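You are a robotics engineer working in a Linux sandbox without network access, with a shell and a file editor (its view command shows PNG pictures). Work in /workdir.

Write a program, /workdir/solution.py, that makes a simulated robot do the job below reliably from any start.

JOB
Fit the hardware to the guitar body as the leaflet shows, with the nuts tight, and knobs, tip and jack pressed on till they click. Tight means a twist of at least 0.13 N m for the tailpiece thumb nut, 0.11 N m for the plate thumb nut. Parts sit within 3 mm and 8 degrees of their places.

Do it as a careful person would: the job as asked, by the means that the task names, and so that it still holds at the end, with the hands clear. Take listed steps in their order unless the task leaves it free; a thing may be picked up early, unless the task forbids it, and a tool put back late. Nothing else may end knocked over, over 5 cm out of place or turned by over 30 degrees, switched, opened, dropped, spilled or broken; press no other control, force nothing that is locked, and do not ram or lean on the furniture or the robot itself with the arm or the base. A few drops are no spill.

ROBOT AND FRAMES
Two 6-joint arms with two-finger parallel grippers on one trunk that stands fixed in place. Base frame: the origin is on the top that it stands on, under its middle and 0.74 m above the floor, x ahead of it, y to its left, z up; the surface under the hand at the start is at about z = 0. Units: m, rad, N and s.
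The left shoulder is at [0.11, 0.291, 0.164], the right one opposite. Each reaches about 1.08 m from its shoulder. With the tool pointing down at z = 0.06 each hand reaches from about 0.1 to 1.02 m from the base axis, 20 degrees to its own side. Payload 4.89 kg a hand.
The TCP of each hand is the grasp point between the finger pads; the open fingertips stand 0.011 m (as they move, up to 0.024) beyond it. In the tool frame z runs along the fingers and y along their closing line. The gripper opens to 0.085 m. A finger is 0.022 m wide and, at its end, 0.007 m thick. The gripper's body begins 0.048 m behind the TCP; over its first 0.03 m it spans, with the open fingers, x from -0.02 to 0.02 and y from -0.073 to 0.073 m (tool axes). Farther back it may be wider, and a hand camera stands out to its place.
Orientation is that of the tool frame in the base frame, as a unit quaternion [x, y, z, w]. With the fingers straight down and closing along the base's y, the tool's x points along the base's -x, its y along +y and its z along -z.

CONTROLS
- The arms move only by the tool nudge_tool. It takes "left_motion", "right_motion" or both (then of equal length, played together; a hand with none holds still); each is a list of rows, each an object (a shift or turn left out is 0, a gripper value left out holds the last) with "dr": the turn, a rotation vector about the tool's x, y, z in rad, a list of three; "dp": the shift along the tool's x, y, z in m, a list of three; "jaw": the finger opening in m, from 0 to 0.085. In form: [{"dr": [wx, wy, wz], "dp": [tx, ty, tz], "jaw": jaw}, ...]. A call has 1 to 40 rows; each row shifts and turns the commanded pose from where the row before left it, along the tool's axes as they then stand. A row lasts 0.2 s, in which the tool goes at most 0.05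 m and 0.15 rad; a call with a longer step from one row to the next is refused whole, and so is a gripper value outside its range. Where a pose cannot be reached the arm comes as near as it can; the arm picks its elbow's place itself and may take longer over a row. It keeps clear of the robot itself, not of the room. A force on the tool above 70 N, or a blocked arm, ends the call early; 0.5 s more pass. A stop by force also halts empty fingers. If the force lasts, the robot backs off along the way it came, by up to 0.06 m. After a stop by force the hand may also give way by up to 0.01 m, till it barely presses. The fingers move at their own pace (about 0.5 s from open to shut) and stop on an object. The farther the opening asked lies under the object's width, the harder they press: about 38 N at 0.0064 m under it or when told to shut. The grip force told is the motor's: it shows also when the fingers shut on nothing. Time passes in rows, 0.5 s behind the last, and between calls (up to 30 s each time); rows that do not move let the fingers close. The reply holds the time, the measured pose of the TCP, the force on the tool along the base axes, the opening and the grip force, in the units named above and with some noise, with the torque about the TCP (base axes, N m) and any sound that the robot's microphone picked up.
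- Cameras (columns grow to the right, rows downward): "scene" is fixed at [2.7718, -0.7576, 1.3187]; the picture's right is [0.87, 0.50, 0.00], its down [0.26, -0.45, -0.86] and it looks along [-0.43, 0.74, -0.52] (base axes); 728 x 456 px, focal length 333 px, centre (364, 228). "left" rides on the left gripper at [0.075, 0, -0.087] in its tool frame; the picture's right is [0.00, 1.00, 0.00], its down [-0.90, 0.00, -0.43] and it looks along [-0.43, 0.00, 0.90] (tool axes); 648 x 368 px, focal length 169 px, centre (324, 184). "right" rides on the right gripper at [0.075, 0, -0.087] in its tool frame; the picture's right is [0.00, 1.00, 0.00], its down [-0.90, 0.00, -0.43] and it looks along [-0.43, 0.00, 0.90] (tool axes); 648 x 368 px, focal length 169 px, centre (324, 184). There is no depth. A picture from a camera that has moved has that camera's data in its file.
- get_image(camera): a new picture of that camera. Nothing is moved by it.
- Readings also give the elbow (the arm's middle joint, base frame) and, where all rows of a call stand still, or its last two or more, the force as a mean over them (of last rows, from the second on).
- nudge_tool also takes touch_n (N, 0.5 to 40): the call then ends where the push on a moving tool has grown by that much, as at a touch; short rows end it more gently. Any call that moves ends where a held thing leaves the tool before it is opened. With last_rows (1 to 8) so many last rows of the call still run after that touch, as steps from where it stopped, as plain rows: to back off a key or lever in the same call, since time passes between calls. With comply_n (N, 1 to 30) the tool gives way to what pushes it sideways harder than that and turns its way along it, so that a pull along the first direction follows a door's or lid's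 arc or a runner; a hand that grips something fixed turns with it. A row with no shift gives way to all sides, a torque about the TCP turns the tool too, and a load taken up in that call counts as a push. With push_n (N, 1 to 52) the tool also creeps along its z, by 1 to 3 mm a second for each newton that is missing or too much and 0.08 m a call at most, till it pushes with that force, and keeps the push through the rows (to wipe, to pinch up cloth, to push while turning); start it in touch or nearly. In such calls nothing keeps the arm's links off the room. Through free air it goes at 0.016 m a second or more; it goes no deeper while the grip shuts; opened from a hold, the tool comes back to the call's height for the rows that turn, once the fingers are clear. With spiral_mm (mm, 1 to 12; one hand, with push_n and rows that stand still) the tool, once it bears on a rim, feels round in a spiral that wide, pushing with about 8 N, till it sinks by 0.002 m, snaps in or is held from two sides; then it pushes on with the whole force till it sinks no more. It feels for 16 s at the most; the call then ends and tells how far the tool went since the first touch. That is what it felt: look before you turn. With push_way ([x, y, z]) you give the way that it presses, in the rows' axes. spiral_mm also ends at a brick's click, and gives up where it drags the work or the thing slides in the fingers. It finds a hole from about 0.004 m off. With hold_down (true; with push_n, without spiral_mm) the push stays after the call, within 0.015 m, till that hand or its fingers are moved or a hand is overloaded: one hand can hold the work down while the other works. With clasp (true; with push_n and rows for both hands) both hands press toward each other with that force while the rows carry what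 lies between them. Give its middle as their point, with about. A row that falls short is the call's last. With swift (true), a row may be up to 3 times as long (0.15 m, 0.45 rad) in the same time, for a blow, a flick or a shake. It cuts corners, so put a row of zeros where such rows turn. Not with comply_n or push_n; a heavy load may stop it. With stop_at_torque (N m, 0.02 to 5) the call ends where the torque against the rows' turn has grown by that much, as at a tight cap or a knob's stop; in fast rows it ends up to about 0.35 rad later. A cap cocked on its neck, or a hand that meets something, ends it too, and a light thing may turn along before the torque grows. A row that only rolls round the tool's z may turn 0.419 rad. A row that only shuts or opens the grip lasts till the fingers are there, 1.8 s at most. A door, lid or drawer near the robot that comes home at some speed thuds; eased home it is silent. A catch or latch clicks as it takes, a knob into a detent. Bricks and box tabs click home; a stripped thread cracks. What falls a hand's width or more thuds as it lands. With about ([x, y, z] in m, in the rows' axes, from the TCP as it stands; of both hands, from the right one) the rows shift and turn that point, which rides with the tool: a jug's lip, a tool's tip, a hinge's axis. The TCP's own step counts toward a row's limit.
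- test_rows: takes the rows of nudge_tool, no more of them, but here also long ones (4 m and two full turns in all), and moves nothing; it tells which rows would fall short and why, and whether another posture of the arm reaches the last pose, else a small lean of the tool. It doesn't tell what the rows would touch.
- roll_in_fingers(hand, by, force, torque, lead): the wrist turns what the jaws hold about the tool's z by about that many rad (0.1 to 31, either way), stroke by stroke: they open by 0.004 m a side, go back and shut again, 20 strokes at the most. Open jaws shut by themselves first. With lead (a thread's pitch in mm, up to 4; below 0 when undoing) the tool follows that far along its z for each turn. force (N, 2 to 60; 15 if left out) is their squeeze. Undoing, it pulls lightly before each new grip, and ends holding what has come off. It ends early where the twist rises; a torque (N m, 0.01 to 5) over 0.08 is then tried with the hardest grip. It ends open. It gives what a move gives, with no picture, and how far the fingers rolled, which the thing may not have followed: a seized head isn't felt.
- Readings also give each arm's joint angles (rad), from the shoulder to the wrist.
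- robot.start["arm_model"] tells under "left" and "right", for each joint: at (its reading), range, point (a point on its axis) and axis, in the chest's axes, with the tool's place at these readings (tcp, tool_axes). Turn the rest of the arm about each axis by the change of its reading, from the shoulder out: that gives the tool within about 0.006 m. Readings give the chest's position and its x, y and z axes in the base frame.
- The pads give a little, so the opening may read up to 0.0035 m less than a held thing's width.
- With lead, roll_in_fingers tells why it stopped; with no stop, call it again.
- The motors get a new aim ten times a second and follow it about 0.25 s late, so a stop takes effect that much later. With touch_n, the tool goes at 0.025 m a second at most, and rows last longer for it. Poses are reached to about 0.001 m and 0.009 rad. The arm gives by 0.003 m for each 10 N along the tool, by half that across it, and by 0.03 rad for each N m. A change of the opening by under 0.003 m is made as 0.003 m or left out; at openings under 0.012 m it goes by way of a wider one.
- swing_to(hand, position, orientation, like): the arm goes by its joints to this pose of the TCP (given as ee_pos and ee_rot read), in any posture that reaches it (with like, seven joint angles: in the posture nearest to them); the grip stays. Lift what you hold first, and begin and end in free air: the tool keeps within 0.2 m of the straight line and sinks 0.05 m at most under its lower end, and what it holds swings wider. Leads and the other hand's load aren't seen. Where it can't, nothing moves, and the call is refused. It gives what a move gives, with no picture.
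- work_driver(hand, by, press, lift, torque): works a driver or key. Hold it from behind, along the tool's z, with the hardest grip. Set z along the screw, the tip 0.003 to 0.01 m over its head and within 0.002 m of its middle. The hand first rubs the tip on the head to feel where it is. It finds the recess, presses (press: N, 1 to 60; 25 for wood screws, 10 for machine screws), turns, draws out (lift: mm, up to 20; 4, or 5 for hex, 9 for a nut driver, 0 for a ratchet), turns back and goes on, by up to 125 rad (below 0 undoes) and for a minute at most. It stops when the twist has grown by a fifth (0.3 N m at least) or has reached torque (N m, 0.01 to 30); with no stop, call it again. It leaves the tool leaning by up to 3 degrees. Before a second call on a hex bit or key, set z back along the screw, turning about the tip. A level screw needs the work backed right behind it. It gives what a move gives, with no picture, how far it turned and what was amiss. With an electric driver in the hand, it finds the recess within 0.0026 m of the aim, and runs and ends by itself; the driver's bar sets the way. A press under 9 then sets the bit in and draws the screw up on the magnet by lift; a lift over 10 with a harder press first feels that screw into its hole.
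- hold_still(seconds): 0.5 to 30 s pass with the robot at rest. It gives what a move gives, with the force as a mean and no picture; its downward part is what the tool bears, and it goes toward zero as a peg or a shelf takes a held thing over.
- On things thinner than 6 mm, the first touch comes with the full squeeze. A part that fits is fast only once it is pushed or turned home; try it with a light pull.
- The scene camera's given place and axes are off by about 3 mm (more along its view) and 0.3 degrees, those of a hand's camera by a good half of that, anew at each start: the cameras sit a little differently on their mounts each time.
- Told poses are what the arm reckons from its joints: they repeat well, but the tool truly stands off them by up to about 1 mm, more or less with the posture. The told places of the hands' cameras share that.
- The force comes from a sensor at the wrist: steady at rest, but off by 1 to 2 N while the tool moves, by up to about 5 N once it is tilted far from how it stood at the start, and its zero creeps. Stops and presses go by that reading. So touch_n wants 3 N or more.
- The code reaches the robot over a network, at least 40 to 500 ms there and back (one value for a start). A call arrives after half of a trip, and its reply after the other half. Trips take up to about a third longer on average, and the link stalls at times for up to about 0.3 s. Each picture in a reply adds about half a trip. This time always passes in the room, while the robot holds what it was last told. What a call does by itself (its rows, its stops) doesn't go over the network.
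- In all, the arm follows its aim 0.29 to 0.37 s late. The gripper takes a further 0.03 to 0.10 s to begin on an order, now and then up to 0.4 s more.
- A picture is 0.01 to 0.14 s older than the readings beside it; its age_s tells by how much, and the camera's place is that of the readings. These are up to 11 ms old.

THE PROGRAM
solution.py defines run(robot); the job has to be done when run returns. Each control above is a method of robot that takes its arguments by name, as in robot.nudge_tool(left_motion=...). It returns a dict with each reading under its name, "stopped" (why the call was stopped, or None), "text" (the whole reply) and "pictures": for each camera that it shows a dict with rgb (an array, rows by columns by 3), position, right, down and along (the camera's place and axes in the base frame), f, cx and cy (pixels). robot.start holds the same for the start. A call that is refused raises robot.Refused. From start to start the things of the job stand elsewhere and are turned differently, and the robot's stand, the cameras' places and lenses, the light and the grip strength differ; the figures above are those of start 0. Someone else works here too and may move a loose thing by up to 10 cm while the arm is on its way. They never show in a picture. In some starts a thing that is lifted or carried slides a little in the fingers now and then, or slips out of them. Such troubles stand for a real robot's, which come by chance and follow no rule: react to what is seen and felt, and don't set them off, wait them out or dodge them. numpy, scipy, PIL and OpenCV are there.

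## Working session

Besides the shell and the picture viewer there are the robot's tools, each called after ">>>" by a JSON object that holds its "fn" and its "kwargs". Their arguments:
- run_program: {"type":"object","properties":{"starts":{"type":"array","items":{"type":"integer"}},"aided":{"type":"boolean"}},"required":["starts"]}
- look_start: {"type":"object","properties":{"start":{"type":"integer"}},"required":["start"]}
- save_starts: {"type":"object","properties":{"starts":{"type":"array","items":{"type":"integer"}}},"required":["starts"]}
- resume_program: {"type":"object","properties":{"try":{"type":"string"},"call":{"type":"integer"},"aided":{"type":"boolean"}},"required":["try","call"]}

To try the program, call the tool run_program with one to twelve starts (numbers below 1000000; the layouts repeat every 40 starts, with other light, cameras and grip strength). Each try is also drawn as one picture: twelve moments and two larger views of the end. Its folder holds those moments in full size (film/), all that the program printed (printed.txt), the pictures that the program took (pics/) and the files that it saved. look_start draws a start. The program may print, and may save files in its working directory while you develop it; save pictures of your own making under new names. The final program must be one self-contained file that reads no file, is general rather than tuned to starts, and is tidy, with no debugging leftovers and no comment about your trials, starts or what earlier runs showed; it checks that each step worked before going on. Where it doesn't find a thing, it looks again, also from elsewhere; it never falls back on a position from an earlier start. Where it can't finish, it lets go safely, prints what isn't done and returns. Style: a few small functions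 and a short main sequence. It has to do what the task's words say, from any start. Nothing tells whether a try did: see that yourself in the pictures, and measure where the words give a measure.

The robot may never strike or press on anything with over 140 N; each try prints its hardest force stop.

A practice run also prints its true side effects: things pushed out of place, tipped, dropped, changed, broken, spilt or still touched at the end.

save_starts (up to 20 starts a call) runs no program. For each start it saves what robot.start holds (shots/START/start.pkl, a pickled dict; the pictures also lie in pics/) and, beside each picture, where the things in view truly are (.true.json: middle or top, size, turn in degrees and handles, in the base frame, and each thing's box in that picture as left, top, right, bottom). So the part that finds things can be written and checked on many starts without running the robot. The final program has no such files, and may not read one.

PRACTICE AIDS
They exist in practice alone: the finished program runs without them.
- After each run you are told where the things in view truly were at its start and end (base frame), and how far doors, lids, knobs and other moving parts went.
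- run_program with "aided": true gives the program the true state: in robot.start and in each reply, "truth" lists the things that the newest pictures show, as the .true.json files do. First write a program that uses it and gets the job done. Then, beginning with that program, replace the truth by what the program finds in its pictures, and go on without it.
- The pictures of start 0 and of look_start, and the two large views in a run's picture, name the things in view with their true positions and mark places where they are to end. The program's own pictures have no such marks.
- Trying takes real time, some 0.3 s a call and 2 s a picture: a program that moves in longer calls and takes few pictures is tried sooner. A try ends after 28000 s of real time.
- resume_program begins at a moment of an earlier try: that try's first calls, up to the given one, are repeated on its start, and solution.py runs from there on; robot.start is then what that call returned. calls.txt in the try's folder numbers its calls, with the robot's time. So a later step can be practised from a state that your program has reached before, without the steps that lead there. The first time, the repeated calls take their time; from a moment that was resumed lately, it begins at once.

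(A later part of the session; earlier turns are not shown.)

```bash
cd /workdir; grep -E "leaflet|switch tip|patch bay|t-shirt|board" dev/summ.txt; grep -E "^==| [1-9][0-9]* *(\{.*)?$" dev/summ.txt | grep -v "plug" | awk '/^==/{s=$3;next}{print s,$0}'
```

```text
    green parts board [0.62, -0.178, 0.005] [0.19, 0.33, 0.009] 91.0 0 
    green band t-shirt [0.461, -0.394, 0.046] None None None {'corners': [[0.381, -0.489, 0.005], [0.507, -0.512, 0.01], [0.548, -0.307, 0.067], [0.366, -0.292, 0.015]], 'top_z': 0.141, 'own_corners': [[0.363, -0.351, 0.002], [0.395, -0.37, 0.001], [0.365, -0.434, 0.03], [0.365, -0.419, 0.004]], 'lies_open': 0.13, 'neck': [0.52, -0.415, 0.079]}
    green parts board [0.62, -0.125, 0.005] [0.19, 0.33, 0.009] 90.0 0 
    green band t-shirt [0.461, -0.394, 0.046] None None None {'corners': [[0.381, -0.489, 0.005], [0.507, -0.512, 0.01], [0.548, -0.307, 0.067], [0.366, -0.292, 0.015]], 'top_z': 0.141, 'own_corners': [[0.363, -0.351, 0.002], [0.395, -0.37, 0.001], [0.365, -0.434, 0.03], [0.365, -0.419, 0.004]], 'lies_open': 0.13, 'neck': [0.52, -0.415, 0.079]}
    green parts board [0.62, -0.125, 0.005] [0.19, 0.33, 0.009] 90.0 0 
    green band t-shirt [0.461, -0.344, 0.046] None None None {'corners': [[0.381, -0.439, 0.005], [0.507, -0.462, 0.01], [0.548, -0.257, 0.067], [0.366, -0.242, 0.015]], 'top_z': 0.141, 'own_corners': [[0.363, -0.301, 0.002], [0.395, -0.32, 0.001], [0.365, -0.384, 0.03], [0.365, -0.369, 0.004]], 'lies_open': 0.13, 'neck': [0.52, -0.365, 0.079]}
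    green parts board [0.618, -0.084, 0.005] [0.19, 0.33, 0.009] 87.0 0 
    patch bay [0.56, -0.3, -0.156] [0.336, 0.134, 0.048] 90.0 0 
    switch tip [0.542, 0.677, 0.018] [0.012, 0.012, 0.017] 92.0 0 
    teal lead board [0.27, 0.725, 0.005] [0.25, 0.3, 0.009] 90.0 0 
    green band t-shirt [0.461, -0.394, 0.046] None None None {'corners': [[0.381, -0.489, 0.005], [0.507, -0.512, 0.01], [0.548, -0.307, 0.067], [0.366, -0.292, 0.015]], 'top_z': 0.141, 'own_corners': [[0.363, -0.351, 0.002], [0.395, -0.37, 0.001], [0.365, -0.434, 0.03], [0.365, -0.419, 0.004]], 'lies_open': 0.13, 'neck': [0.52, -0.415, 0.079]}
    green parts board [0.624, -0.128, 0.005] [0.19, 0.33, 0.009] 90.0 0 
    guitar leaflet [0.287, 0.314, 0.133] [0.42, 0.193, 0.265] 88.0 0 
    green parts board [0.631, -0.156, 0.005] [0.19, 0.33, 0.009] 99.0 0 
    green parts board [0.62, -0.175, 0.005] [0.19, 0.33, 0.009] 90.0 0 
    guitar leaflet [0.267, 0.319, 0.133] [0.42, 0.193, 0.265] 91.0 0 
    switch tip [0.496, 0.706, 0.015] [0.012, 0.012, 0.017] -108.0 90 
    green band t-shirt [0.461, -0.394, 0.046] None None None {'corners': [[0.381, -0.489, 0.005], [0.507, -0.512, 0.01], [0.548, -0.307, 0.067], [0.366, -0.292, 0.015]], 'top_z': 0.141, 'own_corners': [[0.363, -0.351, 0.002], [0.395, -0.37, 0.001], [0.365, -0.434, 0.03], [0.365, -0.419, 0.004]], 'lies_open': 0.13, 'neck': [0.52, -0.415, 0.079]}
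    green parts board [0.62, -0.125, 0.005] [0.19, 0.33, 0.009] 90.0 0 
    green band t-shirt [0.461, -0.394, 0.046] None None None {'corners': [[0.381, -0.489, 0.005], [0.507, -0.512, 0.01], [0.548, -0.307, 0.067], [0.366, -0.292, 0.015]], 'top_z': 0.141, 'own_corners': [[0.363, -0.351, 0.002], [0.395, -0.37, 0.001], [0.365, -0.434, 0.03], [0.365, -0.419, 0.004]], 'lies_open': 0.13, 'neck': [0.52, -0.415, 0.079]}
    green parts board [0.617, -0.122, 0.005] [0.19, 0.33, 0.009] 91.0 0 
    guitar leaflet [0.289, 0.248, 0.133] [0.42, 0.193, 0.265] 101.0 0 
    green band t-shirt [0.461, -0.394, 0.046] None None None {'corners': [[0.381, -0.489, 0.005], [0.507, -0.512, 0.01], [0.548, -0.307, 0.067], [0.366, -0.292, 0.015]], 'top_z': 0.141, 'own_corners': [[0.363, -0.351, 0.002], [0.395, -0.37, 0.001], [0.365, -0.434, 0.03], [0.365, -0.419, 0.004]], 'lies_open': 0.13, 'neck': [0.52, -0.415, 0.079]}
    green parts board [0.623, -0.142, 0.005] [0.19, 0.33, 0.009] 86.0 0 
    guitar leaflet [0.288, 0.261, 0.133] [0.42, 0.193, 0.265] 95.0 0 
    green band t-shirt [0.411, -0.344, 0.046] None None None {'corners': [[0.331, -0.439, 0.005], [0.457, -0.462, 0.01], [0.498, -0.257, 0.067], [0.316, -0.242, 0.015]], 'top_z': 0.141, 'own_corners': [[0.313, -0.301, 0.002], [0.345, -0.32, 0.001], [0.315, -0.384, 0.03], [0.315, -0.369, 0.004]], 'lies_open': 0.13, 'neck': [0.47, -0.365, 0.079]}
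    green parts board [0.566, -0.074, 0.005] [0.19, 0.33, 0.009] 89.0 0 
    green band t-shirt [0.461, -0.344, 0.046] None None None {'corners': [[0.381, -0.439, 0.005], [0.507, -0.462, 0.01], [0.548, -0.257, 0.067], [0.366, -0.242, 0.015]], 'top_z': 0.141, 'own_corners': [[0.363, -0.301, 0.002], [0.395, -0.32, 0.001], [0.365, -0.384, 0.03], [0.365, -0.369, 0.004]], 'lies_open': 0.13, 'neck': [0.52, -0.365, 0.079]}
    green band t-shirt [0.461, -0.294, 0.046] None None None {'corners': [[0.381, -0.389, 0.005], [0.507, -0.412, 0.01], [0.548, -0.207, 0.067], [0.366, -0.192, 0.015]], 'top_z': 0.141, 'own_corners': [[0.363, -0.251, 0.002], [0.395, -0.27, 0.001], [0.365, -0.334, 0.03], [0.365, -0.319, 0.004]], 'lies_open': 0.13, 'neck': [0.52, -0.315, 0.079]}
1     cream pickup [0.72, -0.282, 0.021] [0.035, 0.086, 0.028] 166.0 10 
2     cream pickup [0.74, -0.018, 0.022] [0.035, 0.086, 0.028] 158.0 17 
2     guitar bridge [0.634, -0.179, 0.014] [0.014, 0.092, 0.014] 64.0 16 
3     tailpiece [0.548, -0.221, 0.015] [0.018, 0.106, 0.013] -45.0 12 
4     guitar bridge [0.796, -0.216, 0.014] [0.014, 0.092, 0.014] 32.0 13 
4     pickup ring [0.449, -0.094, 0.012] [0.05, 0.101, 0.008] -12.0 13 
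5     barrel jack [0.612, 0.822, 0.009] [0.021, 0.021, 0.021] -54.0 75 
5     guitar bridge [0.743, -0.137, 0.007] [0.014, 0.092, 0.014] -59.0 90 
6     guitar bridge [0.753, -0.23, 0.014] [0.014, 0.092, 0.014] 115.0 16 
6     pickup ring [0.449, -0.092, 0.012] [0.05, 0.101, 0.008] 168.0 13 
10     barrel jack [0.557, 0.678, 0.009] [0.021, 0.021, 0.021] 168.0 75 
10     cream pickup [0.445, -0.222, 0.02] [0.035, 0.086, 0.028] -180.0 26 
11     pickup ring [0.436, -0.075, 0.01] [0.05, 0.101, 0.008] 75.0 7 
12     barrel jack [0.435, 0.62, 0.009] [0.021, 0.021, 0.021] -131.0 75 
12     guitar bridge [0.743, -0.226, 0.015] [0.014, 0.092, 0.014] -144.0 11 
15     pickup ring [0.376, -0.086, 0.01] [0.05, 0.101, 0.008] -121.0 6 
16     cream pickup [0.797, -0.074, 0.021] [0.035, 0.086, 0.028] -155.0 14 
16     guitar bridge [0.704, -0.23, 0.015] [0.014, 0.092, 0.014] -33.0 11 
17     barrel jack [0.468, 0.727, 0.009] [0.021, 0.021, 0.021] 149.0 75 
17     guitar bridge [0.716, -0.176, 0.015] [0.014, 0.092, 0.014] -180.0 10 
17     pickup ring [0.392, -0.02, 0.012] [0.05, 0.101, 0.008] 60.0 8 
19     barrel jack [0.442, 0.641, 0.009] [0.021, 0.021, 0.021] -95.0 75 
21     cream pickup [0.748, -0.244, 0.021] [0.035, 0.086, 0.028] -156.0 12 
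21     pickup ring [0.366, -0.139, 0.009] [0.05, 0.101, 0.008] 72.0 5 
21     tailpiece [0.479, -0.28, 0.013] [0.018, 0.106, 0.013] -59.0 12 
22     barrel jack [0.47, 0.69, 0.009] [0.021, 0.021, 0.021] 8.0 75 
25     cream pickup [0.739, -0.068, 0.022] [0.035, 0.086, 0.028] 36.0 13 
25     guitar bridge [0.4, -0.125, 0.016] [0.014, 0.092, 0.014] 86.0 11 
25     pickup ring [0.393, 0.006, 0.011] [0.05, 0.101, 0.008] -101.0 8 
25     switch tip [0.496, 0.706, 0.015] [0.012, 0.012, 0.017] -108.0 90 
26     pickup ring [0.379, -0.015, 0.01] [0.05, 0.101, 0.008] 79.0 6 
27     cream pickup [0.749, -0.08, 0.021] [0.035, 0.086, 0.028] -23.0 13 
30     barrel jack [0.525, 0.677, 0.009] [0.021, 0.021, 0.021] 140.0 75 
30     pickup ring [0.408, -0.088, 0.009] [0.05, 0.101, 0.008] 117.0 5 
31     barrel jack [0.785, 0.367, 0.01] [0.021, 0.021, 0.021] -130.0 90 
31     pickup ring [0.446, -0.126, 0.011] [0.05, 0.101, 0.008] -169.0 12 
32     pickup ring [0.425, -0.084, 0.009] [0.05, 0.101, 0.008] 156.0 7 
33     tailpiece [0.758, -0.205, 0.009] [0.018, 0.106, 0.013] 94.0 90 
34     pickup ring [0.378, -0.029, 0.01] [0.05, 0.101, 0.008] -107.0 7 
35     cream pickup [0.788, -0.081, 0.023] [0.035, 0.086, 0.028] 83.0 12 
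35     tailpiece [0.546, -0.172, 0.015] [0.018, 0.106, 0.013] 42.0 11 
36     barrel jack [0.618, 0.737, 0.009] [0.021, 0.021, 0.021] -1.0 75 
37     tailpiece [0.403, -0.088, 0.015] [0.018, 0.106, 0.013] -85.0 9 
38     barrel jack [0.664, 0.792, 0.009] [0.021, 0.021, 0.021] -173.0 75 
39     barrel jack [0.413, 0.733, 0.009] [0.021, 0.021, 0.021] -1.0 75 
39     pickup ring [0.395, -0.028, 0.012] [0.05, 0.101, 0.008] 108.0 8 
```

```bash
cd /workdir; cat > dev/mont.py <<'E'
import sys,pickle,numpy as np,cv2,os
ss=sorted(int(x) for x in os.listdir('shots'))
ims=[]
for s in ss:
    if not os.path.exists(f'shots/{s}/start.pkl'): continue
    d=pickle.load(open(f'shots/{s}/start.pkl','rb'))
    for c in ('right','left'):
        im=d['pictures'][c]['rgb'][:280,:,::-1].copy()
        cv2.putText(im,f'{s}{c}',(5,20),0,0.7,(0,255,255),2)
        ims.append(im)
for k in range(0,len(ims),18):
    g=ims[k:k+18]
    while len(g)%3: g.append(g[0]*0)
    cv2.imwrite(f'dev/m{k//18}.png',np.vstack([np.hstack(g[i:i+3]) for i in range(0,len(g),3)]))
E
python3 dev/mont.py; ls dev
```

```text
m0.png
m1.png
m2.png
m3.png
m4.png
mont.py
summ.py
summ.txt
```

View /workdir/dev/m0.png

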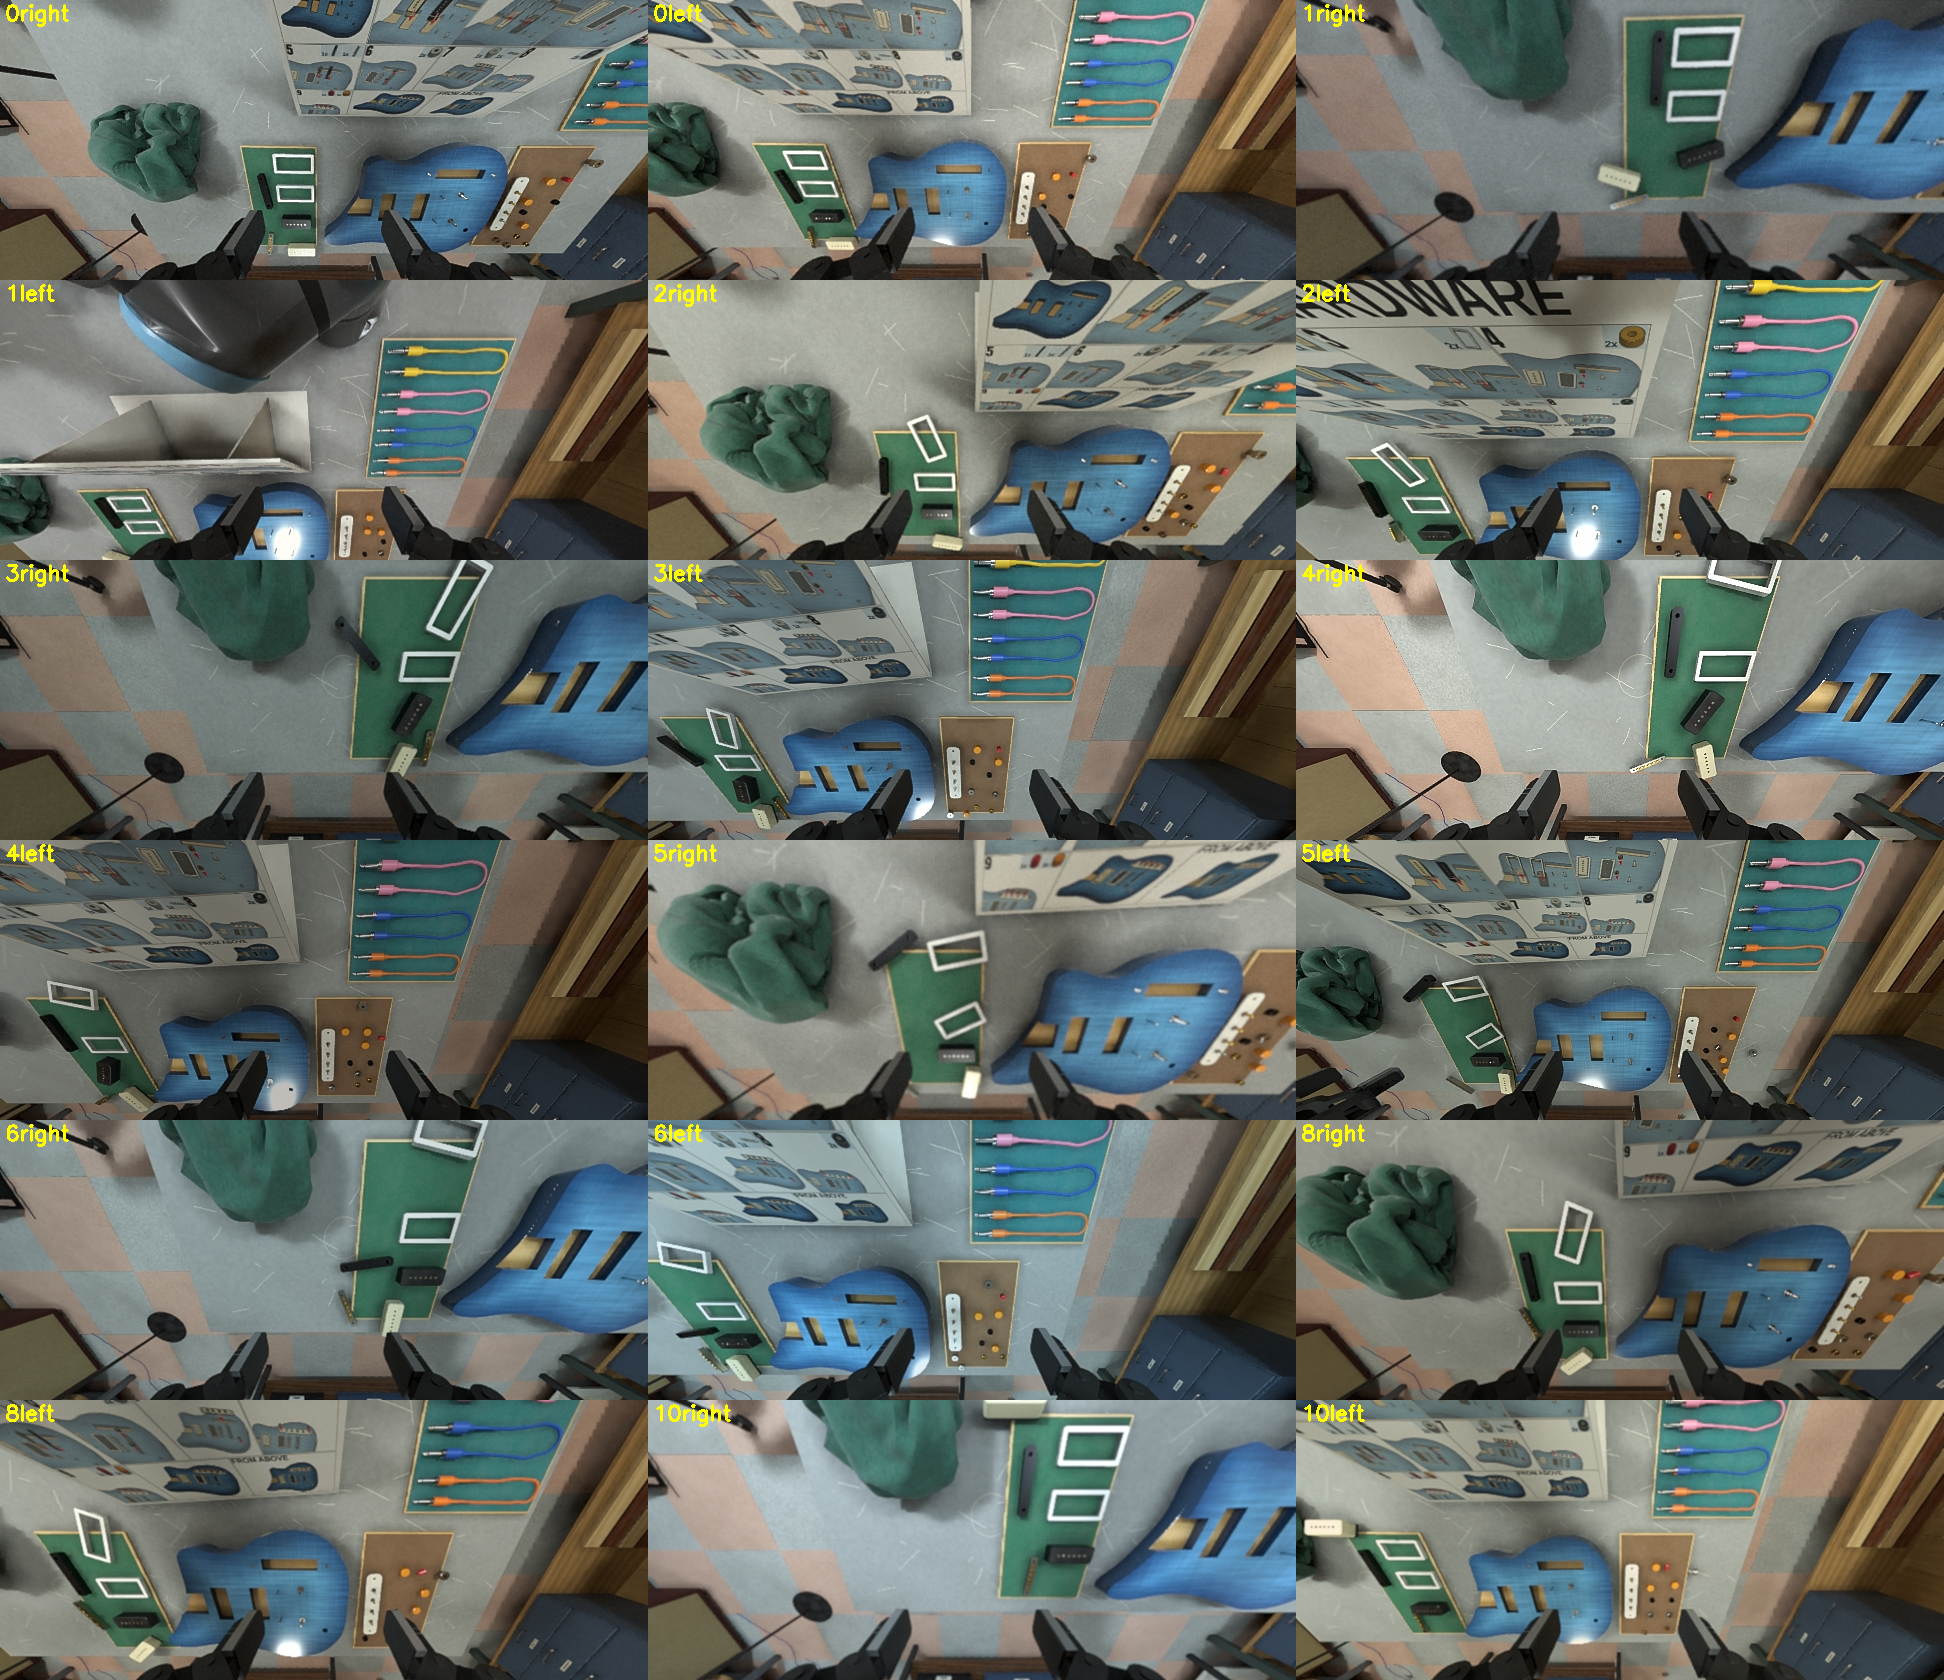

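```bash
cd /workdir; cat > mlib.py <<'E'
import numpy as np, time, pickle
from scipy.spatial.transform import Rotation as Rot
DOWN=np.diag([-1.,1.,-1.])
def Rz(a): return Rot.from_rotvec([0,0,a]).as_matrix()
def Ry(a): return Rot.from_rotvec([0,a,0]).as_matrix()
def Rx(a): return Rot.from_rotvec([a,0,0]).as_matrix()
def down(yaw=0): return Rz(np.radians(yaw))@DOWN
class Arm:
    def __init__(s,robot,name):
        s.robot=robot; s.n=name; s.take(robot.start); s.shots=[]
    def take(s,r):
        s.r=r; s.p=np.array(r[s.n+'_ee_pos']); s.R=Rot.from_quat(r[s.n+'_ee_rot']).as_matrix()
        s.f=np.array(r[s.n+'_contact_force']); s.w=r[s.n+'_width']; s.q=r[s.n+'_joint angles']
    def rows(s,p,R,step=0.04,turn=0.14,p0=None,R0=None):
        p0=s.p if p0 is None else p0; R0=s.R if R0 is None else R0
        p=np.array(p,float)
        rv=Rot.from_matrix(R0.T@R).as_rotvec()
        n=int(max(1,np.ceil(np.linalg.norm(p-p0)/step),np.ceil(np.linalg.norm(rv)/turn)))
        out=[]; Rc=R0
        for i in range(n):
            out.append({'dp':(Rc.T@(p-p0)/n).tolist(),'dr':(rv/n).tolist()})
            Rc=Rc@Rot.from_rotvec(rv/n).as_matrix()
        return out
    def call(s,rows,**k):
        for i in range(0,len(rows),40):
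            r=s.robot.nudge_tool(**{s.n+'_motion':rows[i:i+40]},**k); s.take(r)
            if r['stopped']: break
        return r
    def move(s,p,R=None,jaw=None,step=0.04,turn=0.14,**k):
        R=s.R if R is None else R
        rows=s.rows(p,R,step,turn)
        if jaw is not None: rows[0]['jaw']=jaw
        r=s.call(rows,**k)
        print(s.n,'move',np.round(p,4),'->',s.p,'rot err',np.degrees(Rot.from_matrix(s.R.T@R).magnitude()).round(2),'f',s.f,'w',s.w,'t',r['time'],r['stopped'],list(r['pictures']))
        return r
    def shot(s,name=None):
        r=s.robot.get_image(camera=s.n); s.take(r)
        d=dict(r['pictures'][s.n]); d['p']=s.p; d['R']=s.R; d['w']=s.w; d['truth']=r.get('truth'); d['name']=name; d['hand']=s.n
        s.shots.append(d)
        return d
E
cat > solution.py <<'E'
import sys; sys.path.insert(0,'/workdir')
from mlib import *
import os
def run(robot):
    print(os.getcwd(), os.listdir('.'), [x for x in dir(robot) if not x.startswith('_')])
    L=Arm(robot,'left'); R=Arm(robot,'right')
    r=R.move([0.5,-0.2,0.3],down(0)); print(r['text']); print(r.keys())
    L.move([0.55,0.35,0.36],down(0)); L.shot('top')
    L.move([0.55,0.30,0.30],down(90))
    L.move([0.55,0.30,0.30],down(179))
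    print(L.q)
    Rl=Ry(np.radians(40))@down(179)
    for y in (0.42,0.31,0.20):
        for x,z in ((0.42,0.25),(0.43,0.17)):
            L.move([x,y,z],Rl); r=L.shot('leaf'); print(L.q)
    print(L.r['text'])
    pickle.dump(L.shots,open('shots.pkl','wb'))
E
```

```text
(no output)
```

>>> {"fn": "run_program", "kwargs": {"starts": [0], "aided": true}}

```text
start 0: the program crashed; ended at 4 s after 3 calls; force stops 0; side effects: none; picture: runs/004_start0/film.png
truly, at the start (base frame, m): bare guitar body middle [0.562, 0.27, 0.034], turned 90.0 degrees; cream pickup middle [0.733, -0.029, 0.023], turned 180.0 degrees; pickup ring middle [0.535, -0.037, 0.013], turned 179.0 degrees; black pickup middle [0.623, -0.038, 0.023], turned 179.0 degrees; pickup ring middle [0.449, -0.035, 0.013], turned 179.0 degrees; guitar bridge middle [0.718, -0.131, 0.016], turned -102.0 degrees; tailpiece middle [0.529, -0.118, 0.016], turned -84.0 degrees; control plate middle [0.57, 0.558, 0.024], turned -180.0 degrees; tailpiece thumb nut middle [0.704, 0.591, 0.015], turned 14.0 degrees; tailpiece thumb nut middle [0.725, 0.633, 0.015], turned 3.0 degrees; barrel jack middle [0.444, 0.713, 0.02], turned 175.0 degrees; plate thumb nut middle [0.597, 0.622, 0.014], turned 90.0 degrees; plate thumb nut middle [0.563, 0.696, 0.014], turned -145.0 degrees; guitar knob middle [0.558, 0.607, 0.018], turned 62.0 degrees; guitar knob middle [0.641, 0.64, 0.018], turned 74.0 degrees; guitar knob middle [0.496, 0.634, 0.018], turned -9.0 degrees
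truly, at the end (base frame, m): bare guitar body middle [0.562, 0.27, 0.034], turned 90.0 degrees; cream pickup middle [0.733, -0.029, 0.023], turned 180.0 degrees; pickup ring middle [0.535, -0.037, 0.013], turned 179.0 degrees; black pickup middle [0.623, -0.038, 0.023], turned 179.0 degrees; pickup ring middle [0.449, -0.035, 0.013], turned 179.0 degrees; guitar bridge middle [0.718, -0.131, 0.016], turned -102.0 degrees; tailpiece middle [0.529, -0.118, 0.016], turned -84.0 degrees; control plate middle [0.57, 0.558, 0.024], turned -180.0 degrees; bridge collar middle [0.689, 0.65, 0.013], turned -84.0 degrees; bridge collar middle [0.723, 0.697, 0.013], turned -172.0 degrees; tailpiece thumb nut middle [0.704, 0.591, 0.015], turned 14.0 degrees; tailpiece thumb nut middle [0.725, 0.633, 0.015], turned 3.0 degrees; barrel jack middle [0.444, 0.713, 0.02], turned 175.0 degrees; plate thumb nut middle [0.597, 0.622, 0.014], turned 90.0 degrees; plate thumb nut middle [0.563, 0.696, 0.014], turned -145.0 degrees; guitar knob middle [0.558, 0.607, 0.018], turned 62.0 degrees
/workdir/runs/004_start0 ['.link', 'solution.py', 'printed.txt', 'pics'] ['Refused', 'start']
right move [ 0.5 -0.2  0.3] -> [ 0.5005 -0.2     0.3011] rot err 0.26 f [-0.6 -0.1  0.1] w 0.0853 t 2.2 None []
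time: 2.2
left_ee_pos: [0.3883, 0.404, 0.3549]
left_ee_rot: [0.0, 1.0, -0.001, 0.0]
left_contact_force: [0.0, -0.2, 0.1]
left_torque: [0.02, 0.01, 0.0]
left_width: 0.0853
left_grip_force: 0.1
left_joint angles: [-0.372, -0.459, 0.0, 1.897, 1.438, 1.569, -0.374]
left_elbow: [-0.1131, 0.3451, 0.545]
right_ee_pos: [0.5005, -0.2, 0.3011]
right_ee_rot: [0.0, 1.0, 0.002, -0.001]
right_contact_force: [-0.6, -0.1, 0.1]
right_torque: [0.01, -0.09, 0.01]
right_width: 0.0853
right_grip_force: 0.1
right_joint angles: [0.185, -0.037, 0.0, 1.724, 1.686, 1.567, 0.185]
right_elbow: [0.0429, -0.4161, 0.5891]
right joints allow a turn about the tool's z of: [2.793, -3.142]
chest position: [-0.0, -0.0002, 0.1639]
chest axes: [[1.0, -0.0001, 0.0], [0.0001, 1.0, 0.0], [0.0, 0.0, 1.0]]
dict_keys(['stopped', 'text', 'time', 'left_ee_pos', 'left_ee_rot', 'left_contact_force', 'left_torque', 'left_width', 'left_grip_force', 'left_joint angles', 'left_elbow', 'right_ee_pos', 'right_ee_rot', 'right_contact_force', 'right_torque', 'right_width', 'right_grip_force', 'right_joint angles', 'right_elbow', "right joints allow a turn about the tool's z of", 'chest position', 'chest axes', 'truth', 'pictures'])
left move [0.55 0.35 0.36] -> [0.5505 0.3504 0.3592] rot err 0.23 f [ 0.1  0.2 -0.5] w 0.0853 t 4.0 None []
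Traceback (most recent call last):
  File "solution.py", line 8, in run
    L.move([0.55,0.35,0.36],down(0)); L.shot('top')
                                      ~~~~~~^^^^^^^
  File "/workdir/mlib.py", line 37, in shot
    r=s.robot.get_image(camera=s.n); s.take(r)
                                     ~~~~~~^^^
  File "/workdir/mlib.py", line 12, in take
    s.r=r; s.p=np.array(r[s.n+'_ee_pos']); s.R=Rot.from_quat(r[s.n+'_ee_rot']).as_matrix()
                        ~^^^^^^^^^^^^^^^
KeyError: 'left_ee_pos'
```

```bash
cd /workdir; sed -i 's/r=s.robot.get_image(camera=s.n); s.take(r)/r=s.robot.get_image(camera=s.n); s.last=r/' mlib.py; sed -i "s/L.shot('top')/L.shot('top'); print(L.last.keys(), L.last['text'], L.last['truth'])/" solution.py
```

```text
(no output)
```

>>> {"fn": "run_program", "kwargs": {"starts": [0], "aided": true}}

```text
start 0: the program ran to its end; ended at 21 s after 17 calls; force stops 0; side effects: none; picture: runs/005_start0/film.png
truly, at the start (base frame, m): bare guitar body middle [0.562, 0.27, 0.034], turned 90.0 degrees; cream pickup middle [0.733, -0.029, 0.023], turned 180.0 degrees; pickup ring middle [0.535, -0.037, 0.013], turned 179.0 degrees; black pickup middle [0.623, -0.038, 0.023], turned 179.0 degrees; pickup ring middle [0.449, -0.035, 0.013], turned 179.0 degrees; guitar bridge middle [0.718, -0.131, 0.016], turned -102.0 degrees; tailpiece middle [0.529, -0.118, 0.016], turned -84.0 degrees; control plate middle [0.57, 0.558, 0.024], turned -180.0 degrees; tailpiece thumb nut middle [0.704, 0.591, 0.015], turned 14.0 degrees; tailpiece thumb nut middle [0.725, 0.633, 0.015], turned 3.0 degrees; barrel jack middle [0.444, 0.713, 0.02], turned 175.0 degrees; plate thumb nut middle [0.597, 0.622,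 0.014], turned 90.0 degrees; plate thumb nut middle [0.563, 0.696, 0.014], turned -145.0 degrees; guitar knob middle [0.558, 0.607, 0.018], turned 62.0 degrees; guitar knob middle [0.641, 0.64, 0.018], turned 74.0 degrees; guitar knob middle [0.496, 0.634, 0.018], turned -9.0 degrees
truly, at the end (base frame, m): bare guitar body middle [0.562, 0.27, 0.034], turned 90.0 degrees; cream pickup middle [0.733, -0.029, 0.023], turned 180.0 degrees; pickup ring middle [0.535, -0.037, 0.013], turned 179.0 degrees; black pickup middle [0.623, -0.038, 0.023], turned 179.0 degrees; pickup ring middle [0.449, -0.035, 0.013], turned 179.0 degrees; guitar bridge middle [0.718, -0.131, 0.016], turned -102.0 degrees; tailpiece middle [0.529, -0.118, 0.016], turned -84.0 degrees; control plate middle [0.57, 0.558, 0.024], turned -180.0 degrees; bridge collar middle [0.689, 0.65, 0.013], turned -84.0 degrees; bridge collar middle [0.723, 0.697, 0.013], turned -172.0 degrees; tailpiece thumb nut middle [0.704, 0.591, 0.015], turned 14.0 degrees; tailpiece thumb nut middle [0.725, 0.633, 0.015], turned 3.0 degrees; guitar leaflet middle [0.242, 0.193, 0.133], turned 89.0 degrees; green band t-shirt middle [0.411, -0.344, 0.046], its own corners (two of the hem, then the upper outer ends) [[0.313, -0.301, 0.002], [0.345, -0.32, 0.001], [0.315, -0.384, 0.03], [0.315, -0.369, 0.004]], the middle of its top edge [0.47, -0.365, 0.079], 13% lying open; green parts board middle [0.57, -0.073, 0.005], turned 89.0 degrees; brown parts board middle [0.57, 0.62, 0.005], turned 90.0 degrees
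07, 0.018], 'size': [0.02, 0.02, 0.017], 'yaw': 62.0, 'tilt': 0, 'foot_top_z': [0.009, 0.026]}, {'name': 'guitar knob', 'centre': [0.641, 0.64, 0.018], 'size': [0.02, 0.02, 0.017], 'yaw': 74.0, 'tilt': 0, 'foot_top_z': [0.009, 0.026]}, {'name': 'guitar knob', 'centre': [0.496, 0.634, 0.018], 'size': [0.02, 0.02, 0.017], 'yaw': -9.0, 'tilt': 0, 'foot_top_z': [0.009, 0.026]}]
left move [0.55 0.3  0.3 ] -> [0.5496 0.3001 0.3007] rot err 0.36 f [-0.2  0.   0.4] w 0.0853 t 7.6 None []
left move [0.55 0.3  0.3 ] -> [0.5496 0.3012 0.3003] rot err 1.77 f [-0.7  0.4 -0.3] w 0.0853 t 10.8 None []
[-0.033, -0.01, 0.0, 1.702, 1.693, 1.566, 3.061]
left move [0.42 0.42 0.25] -> [0.4204 0.4195 0.2491] rot err 0.35 f [-1.4  1.4 -0.2] w 0.0853 t 13.1 None []
[-0.264, 0.093, 0.0, 1.709, 1.119, 1.735, 2.916]
left move [0.43 0.42 0.17] -> [0.4293 0.4199 0.17  ] rot err 0.42 f [-1.4  1.9 -0.3] w 0.0853 t 14.7 None []
[-0.258, 0.178, 0.0, 1.826, 1.316, 1.735, 2.923]
left move [0.42 0.31 0.25] -> [0.4201 0.3209 0.2428] rot err 0.73 f [-1.4  1.8 -0.1] w 0.0853 t 16.6 None []
[-0.068, 0.113, 0.0, 1.696, 1.121, 1.616, 3.063]
left move [0.43 0.31 0.17] -> [0.4282 0.3131 0.1822] rot err 1.21 f [-0.8  2.1  0.6] w 0.0853 t 18.2 None []
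[-0.058, 0.185, 0.0, 1.778, 1.265, 1.597, 3.063]
left move [0.42 0.2  0.25] -> [0.4274 0.3055 0.1881] rot err 1.94 f [-1.2  1.4 -0.3] w 0.0853 t 19.6 None []
[-0.044, 0.182, 0.0, 1.766, 1.25, 1.587, 3.06]
left move [0.43 0.2  0.17] -> [0.4274 0.2963 0.1858] rot err 2.7 f [-1.3  0.9  0.4] w 0.0853 t 21.0 None []
[-0.026, 0.187, 0.0, 1.766, 1.257, 1.574, 3.06]
time: 21.0
left_ee_pos: [0.4274, 0.2963, 0.1858]
left_ee_rot: [0.94, -0.027, -0.34, 0.017]
left_contact_force: [-1.3, 0.9, 0.4]
left_torque: [-0.12, -0.2, 0.12]
left_width: 0.0853
left_grip_force: 0.0
left_joint angles: [-0.026, 0.187, 0.0, 1.766, 1.257, 1.574, 3.06]
left_elbow: [0.1389, 0.415, 0.5821]
left hand out of reach, approached as far as the arm can: row 1 (row 1: joint 6 at its end (1 is at the shoulder); short by 0.026 m and 0.017 rad)
right_ee_pos: [0.5004, -0.1997, 0.3003]
right_ee_rot: [0.0, 1.0, 0.0, 0.0]
right_contact_force: [-0.3, -0.1, -0.1]
right_torque: [0.02, -0.05, 0.0]
right_width: 0.0853
right_grip_force: 0.0
right_joint angles: [0.188, -0.037, 0.0, 1.726, 1.689, 1.571, 0.188]
right_elbow: [0.0439, -0.4159, 0.589]
left joints allow a turn about the tool's z of: [6.109, 0.0]
chest position: [-0.0, -0.0002, 0.1639]
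chest axes: [[1.0, 0.0, 0.0], [0.0, 1.0, 0.0], [0.0, 0.0, 1.0]]
```

```bash
cd /workdir; ls runs/005_start0 runs/005_start0/pics runs/005_start0/film; cat runs/005_start0/calls.txt; python3 -c "
import pickle,cv2,numpy as np
s=pickle.load(open('runs/005_start0/shots.pkl','rb'))
ims=[cv2.resize(x['rgb'][:,:,::-1],None,fx=1.5,fy=1.5,interpolation=cv2.INTER_CUBIC) for x in s[1:5]]
cv2.imwrite('dev/v.png',np.vstack([np.hstack(ims[:2]),np.hstack(ims[2:])]))"
```

```text
runs/005_start0:
calls.txt
film
film.png
pics
printed.txt
shots.pkl
solution.py

runs/005_start0/film:
00_0s.png
01_0s.png
02_8s.png
03_8s.png
04_8s.png
05_13s.png
06_13s.png
07_18s.png
08_18s.png
09_18s.png
10_21s.png
11_21s.png

runs/005_start0/pics:
000_left.json
000_left.png
000_right.json
000_right.png
000_scene.json
000_scene.png
003_left.json
003_left.png
009_left.json
009_left.png
011_left.json
011_left.png
013_left.json
013_left.png
016_left.json
016_left.png
018_left.json
018_left.png
020_left.json
020_left.png
1 2.2 s nudge_tool
2 4.0 s nudge_tool
3 4.2 s get_image
4 7.6 s nudge_tool
5 10.8 s nudge_tool
6 13.1 s nudge_tool
7 13.3 s get_image
8 14.7 s nudge_tool
9 14.9 s get_image
10 16.6 s nudge_tool
11 16.9 s get_image
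12 18.2 s nudge_tool
13 18.5 s get_image
14 19.6 s nudge_tool
15 19.9 s get_image
16 21.0 s nudge_tool
17 21.2 s get_image
```

View /workdir/dev/v.png

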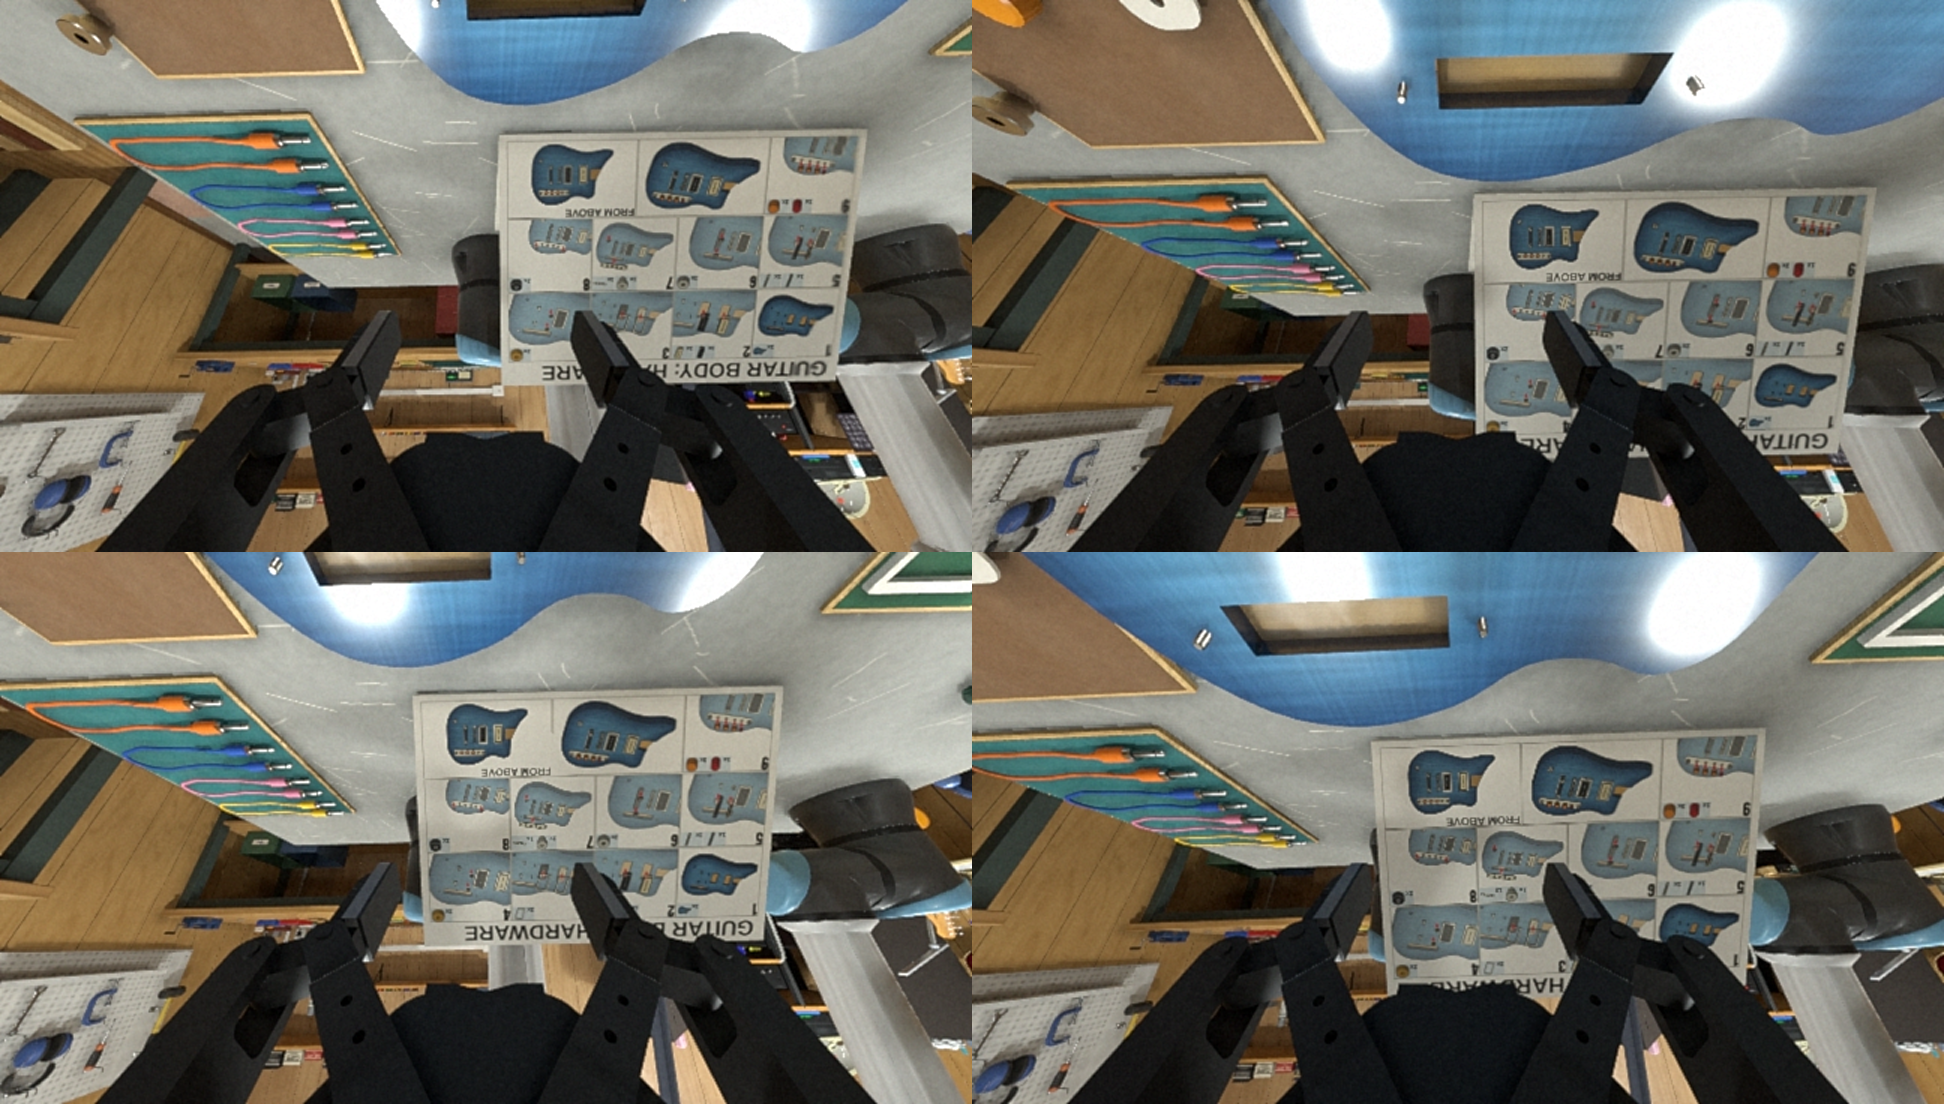

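View /workdir/runs/005_start0/film.png

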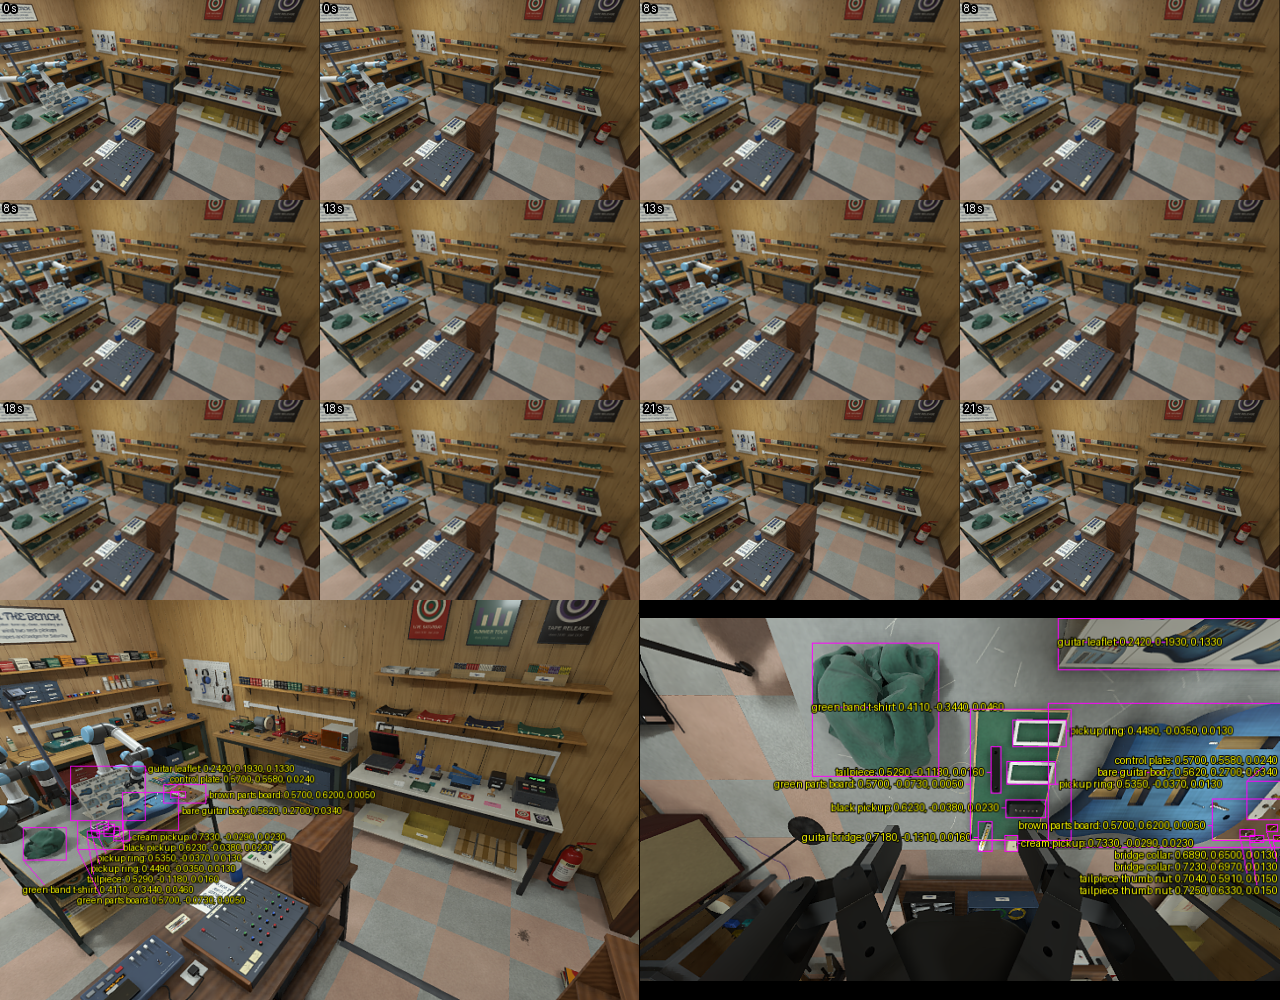

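```bash
cd /workdir; cat > vlib.py <<'E'
import numpy as np, cv2
def ray(c,u,v):
    return np.array(c['along'])+np.array(c['right'])*(u-c['cx'])/c['f']+np.array(c['down'])*(v-c['cy'])/c['f']
def onz(c,u,v,z):
    d=ray(c,u,v); o=np.array(c['position']); return o+d*(z-o[2])/d[2]
def proj(c,P):
    d=np.asarray(P)-np.array(c['position']); w=d@c['along']
    return np.stack([c['cx']+c['f']*(d@c['right'])/w, c['cy']+c['f']*(d@c['down'])/w],-1)
def tri(obs):
    A=np.zeros((3,3)); b=np.zeros(3)
    for c,u,v in obs:
        d=ray(c,u,v); d/=np.linalg.norm(d); M=np.eye(3)-np.outer(d,d); A+=M; b+=M@np.array(c['position'])
    return np.linalg.solve(A,b)
def warp(c,O,ex,ey,nx,ny,interp=cv2.INTER_CUBIC):
    j,i=np.meshgrid(np.arange(nx),np.arange(ny))
    P=np.array(O)+j[...,None]*np.array(ex)+i[...,None]*np.array(ey)
    uv=proj(c,P).astype(np.float32)-0.5
    return cv2.remap(c['rgb'],uv[...,0],uv[...,1],interp)
E
python3 -c "
from vlib import *
import pickle
s=pickle.load(open('runs/005_start0/shots.pkl','rb'))
a=s[1];c=s[3]
print(onz(a,499/1.5,135/1.5,0),onz(a,866/1.5,129/1.5,0))
print(onz(a,503/1.5,385/1.5,0.265),onz(a,836/1.5,381/1.5,.265))
print(onz(c,425/1.5,(946-552)/1.5,0.265),onz(c,765/1.5,(941-552)/1.5,.265))
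"
```

```text
[0.33469469 0.40151427 0.        ] [ 0.33234576 -0.01971898  0.        ]
[0.39167432 0.41061209 0.265     ] [0.35707196 0.19846862 0.265     ]
[ 2.35924515 -0.12302855  0.265     ] [-0.60857002 -0.78213678  0.265     ]
```

```bash
cd /workdir; python3 -c "
from vlib import *
import pickle
s=pickle.load(open('runs/005_start0/shots.pkl','rb'))
a=s[1];c=s[3]
print(tri([(a,503/1.5,385/1.5),(c,425/1.5,(946-552)/1.5)]))
print(tri([(a,836/1.5,381/1.5),(c,765/1.5,(941-552)/1.5)]))
print(tri([(a,499/1.5,135/1.5),(c,414/1.5,(696-552)/1.5)]))
"
cat > solution.py <<'E'
import sys; sys.path.insert(0,'/workdir')
from mlib import *
import os
def run(robot):
    L=Arm(robot,'left'); R=Arm(robot,'right')
    r=R.move([0.5,-0.25,0.3],down(0))
    L.move([0.55,0.35,0.36],down(0))
    Rl=Ry(np.radians(55))@down(0)
    L.move([0.40,0.35,0.33],Rl)
    for k,(x,z) in enumerate(((0.30,0.235),(0.325,0.15),(0.35,0.085))):
        for y in (0.34,0.24,0.14,0.04)[::1 if k%2==0 else -1]:
            L.move([x,y,z],Rl,touch_n=None) if 0 else L.move([x,y,z],Rl); r=L.shot('leaf'); print(L.q)
    print(L.r['text'])
    pickle.dump(L.shots,open('shots.pkl','wb'))
E
```

```text
[0.18934065 0.40074426 0.26166748]
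[ 0.18009469 -0.02179126  0.26284457]
[ 0.33310596  0.40140142 -0.00123356]
```

```bash
cd /workdir; cat > solution.py <<'E'
import sys; sys.path.insert(0,'/workdir')
from mlib import *
import os
def run(robot):
    L=Arm(robot,'left'); R=Arm(robot,'right')
    r=R.move([0.5,-0.3,0.3],down(0))
    L.move([0.55,0.35,0.36],down(0))
    L.move([0.40,0.35,0.30],Ry(np.radians(65))@down(0))
    for k,(x,z,t) in enumerate(((0.272,0.16,65),(0.309,0.095,62),(0.325,0.07,45))):
        Rl=Ry(np.radians(t))@down(0)
        for y in (0.34,0.24,0.14,0.04)[::1 if k%2==0 else -1]:
            L.move([x,y,z],Rl); r=L.shot('leaf'); print(L.q)
    print(L.r['text'])
    pickle.dump(L.shots,open('shots.pkl','wb'))
E
```

```text
(no output)
```

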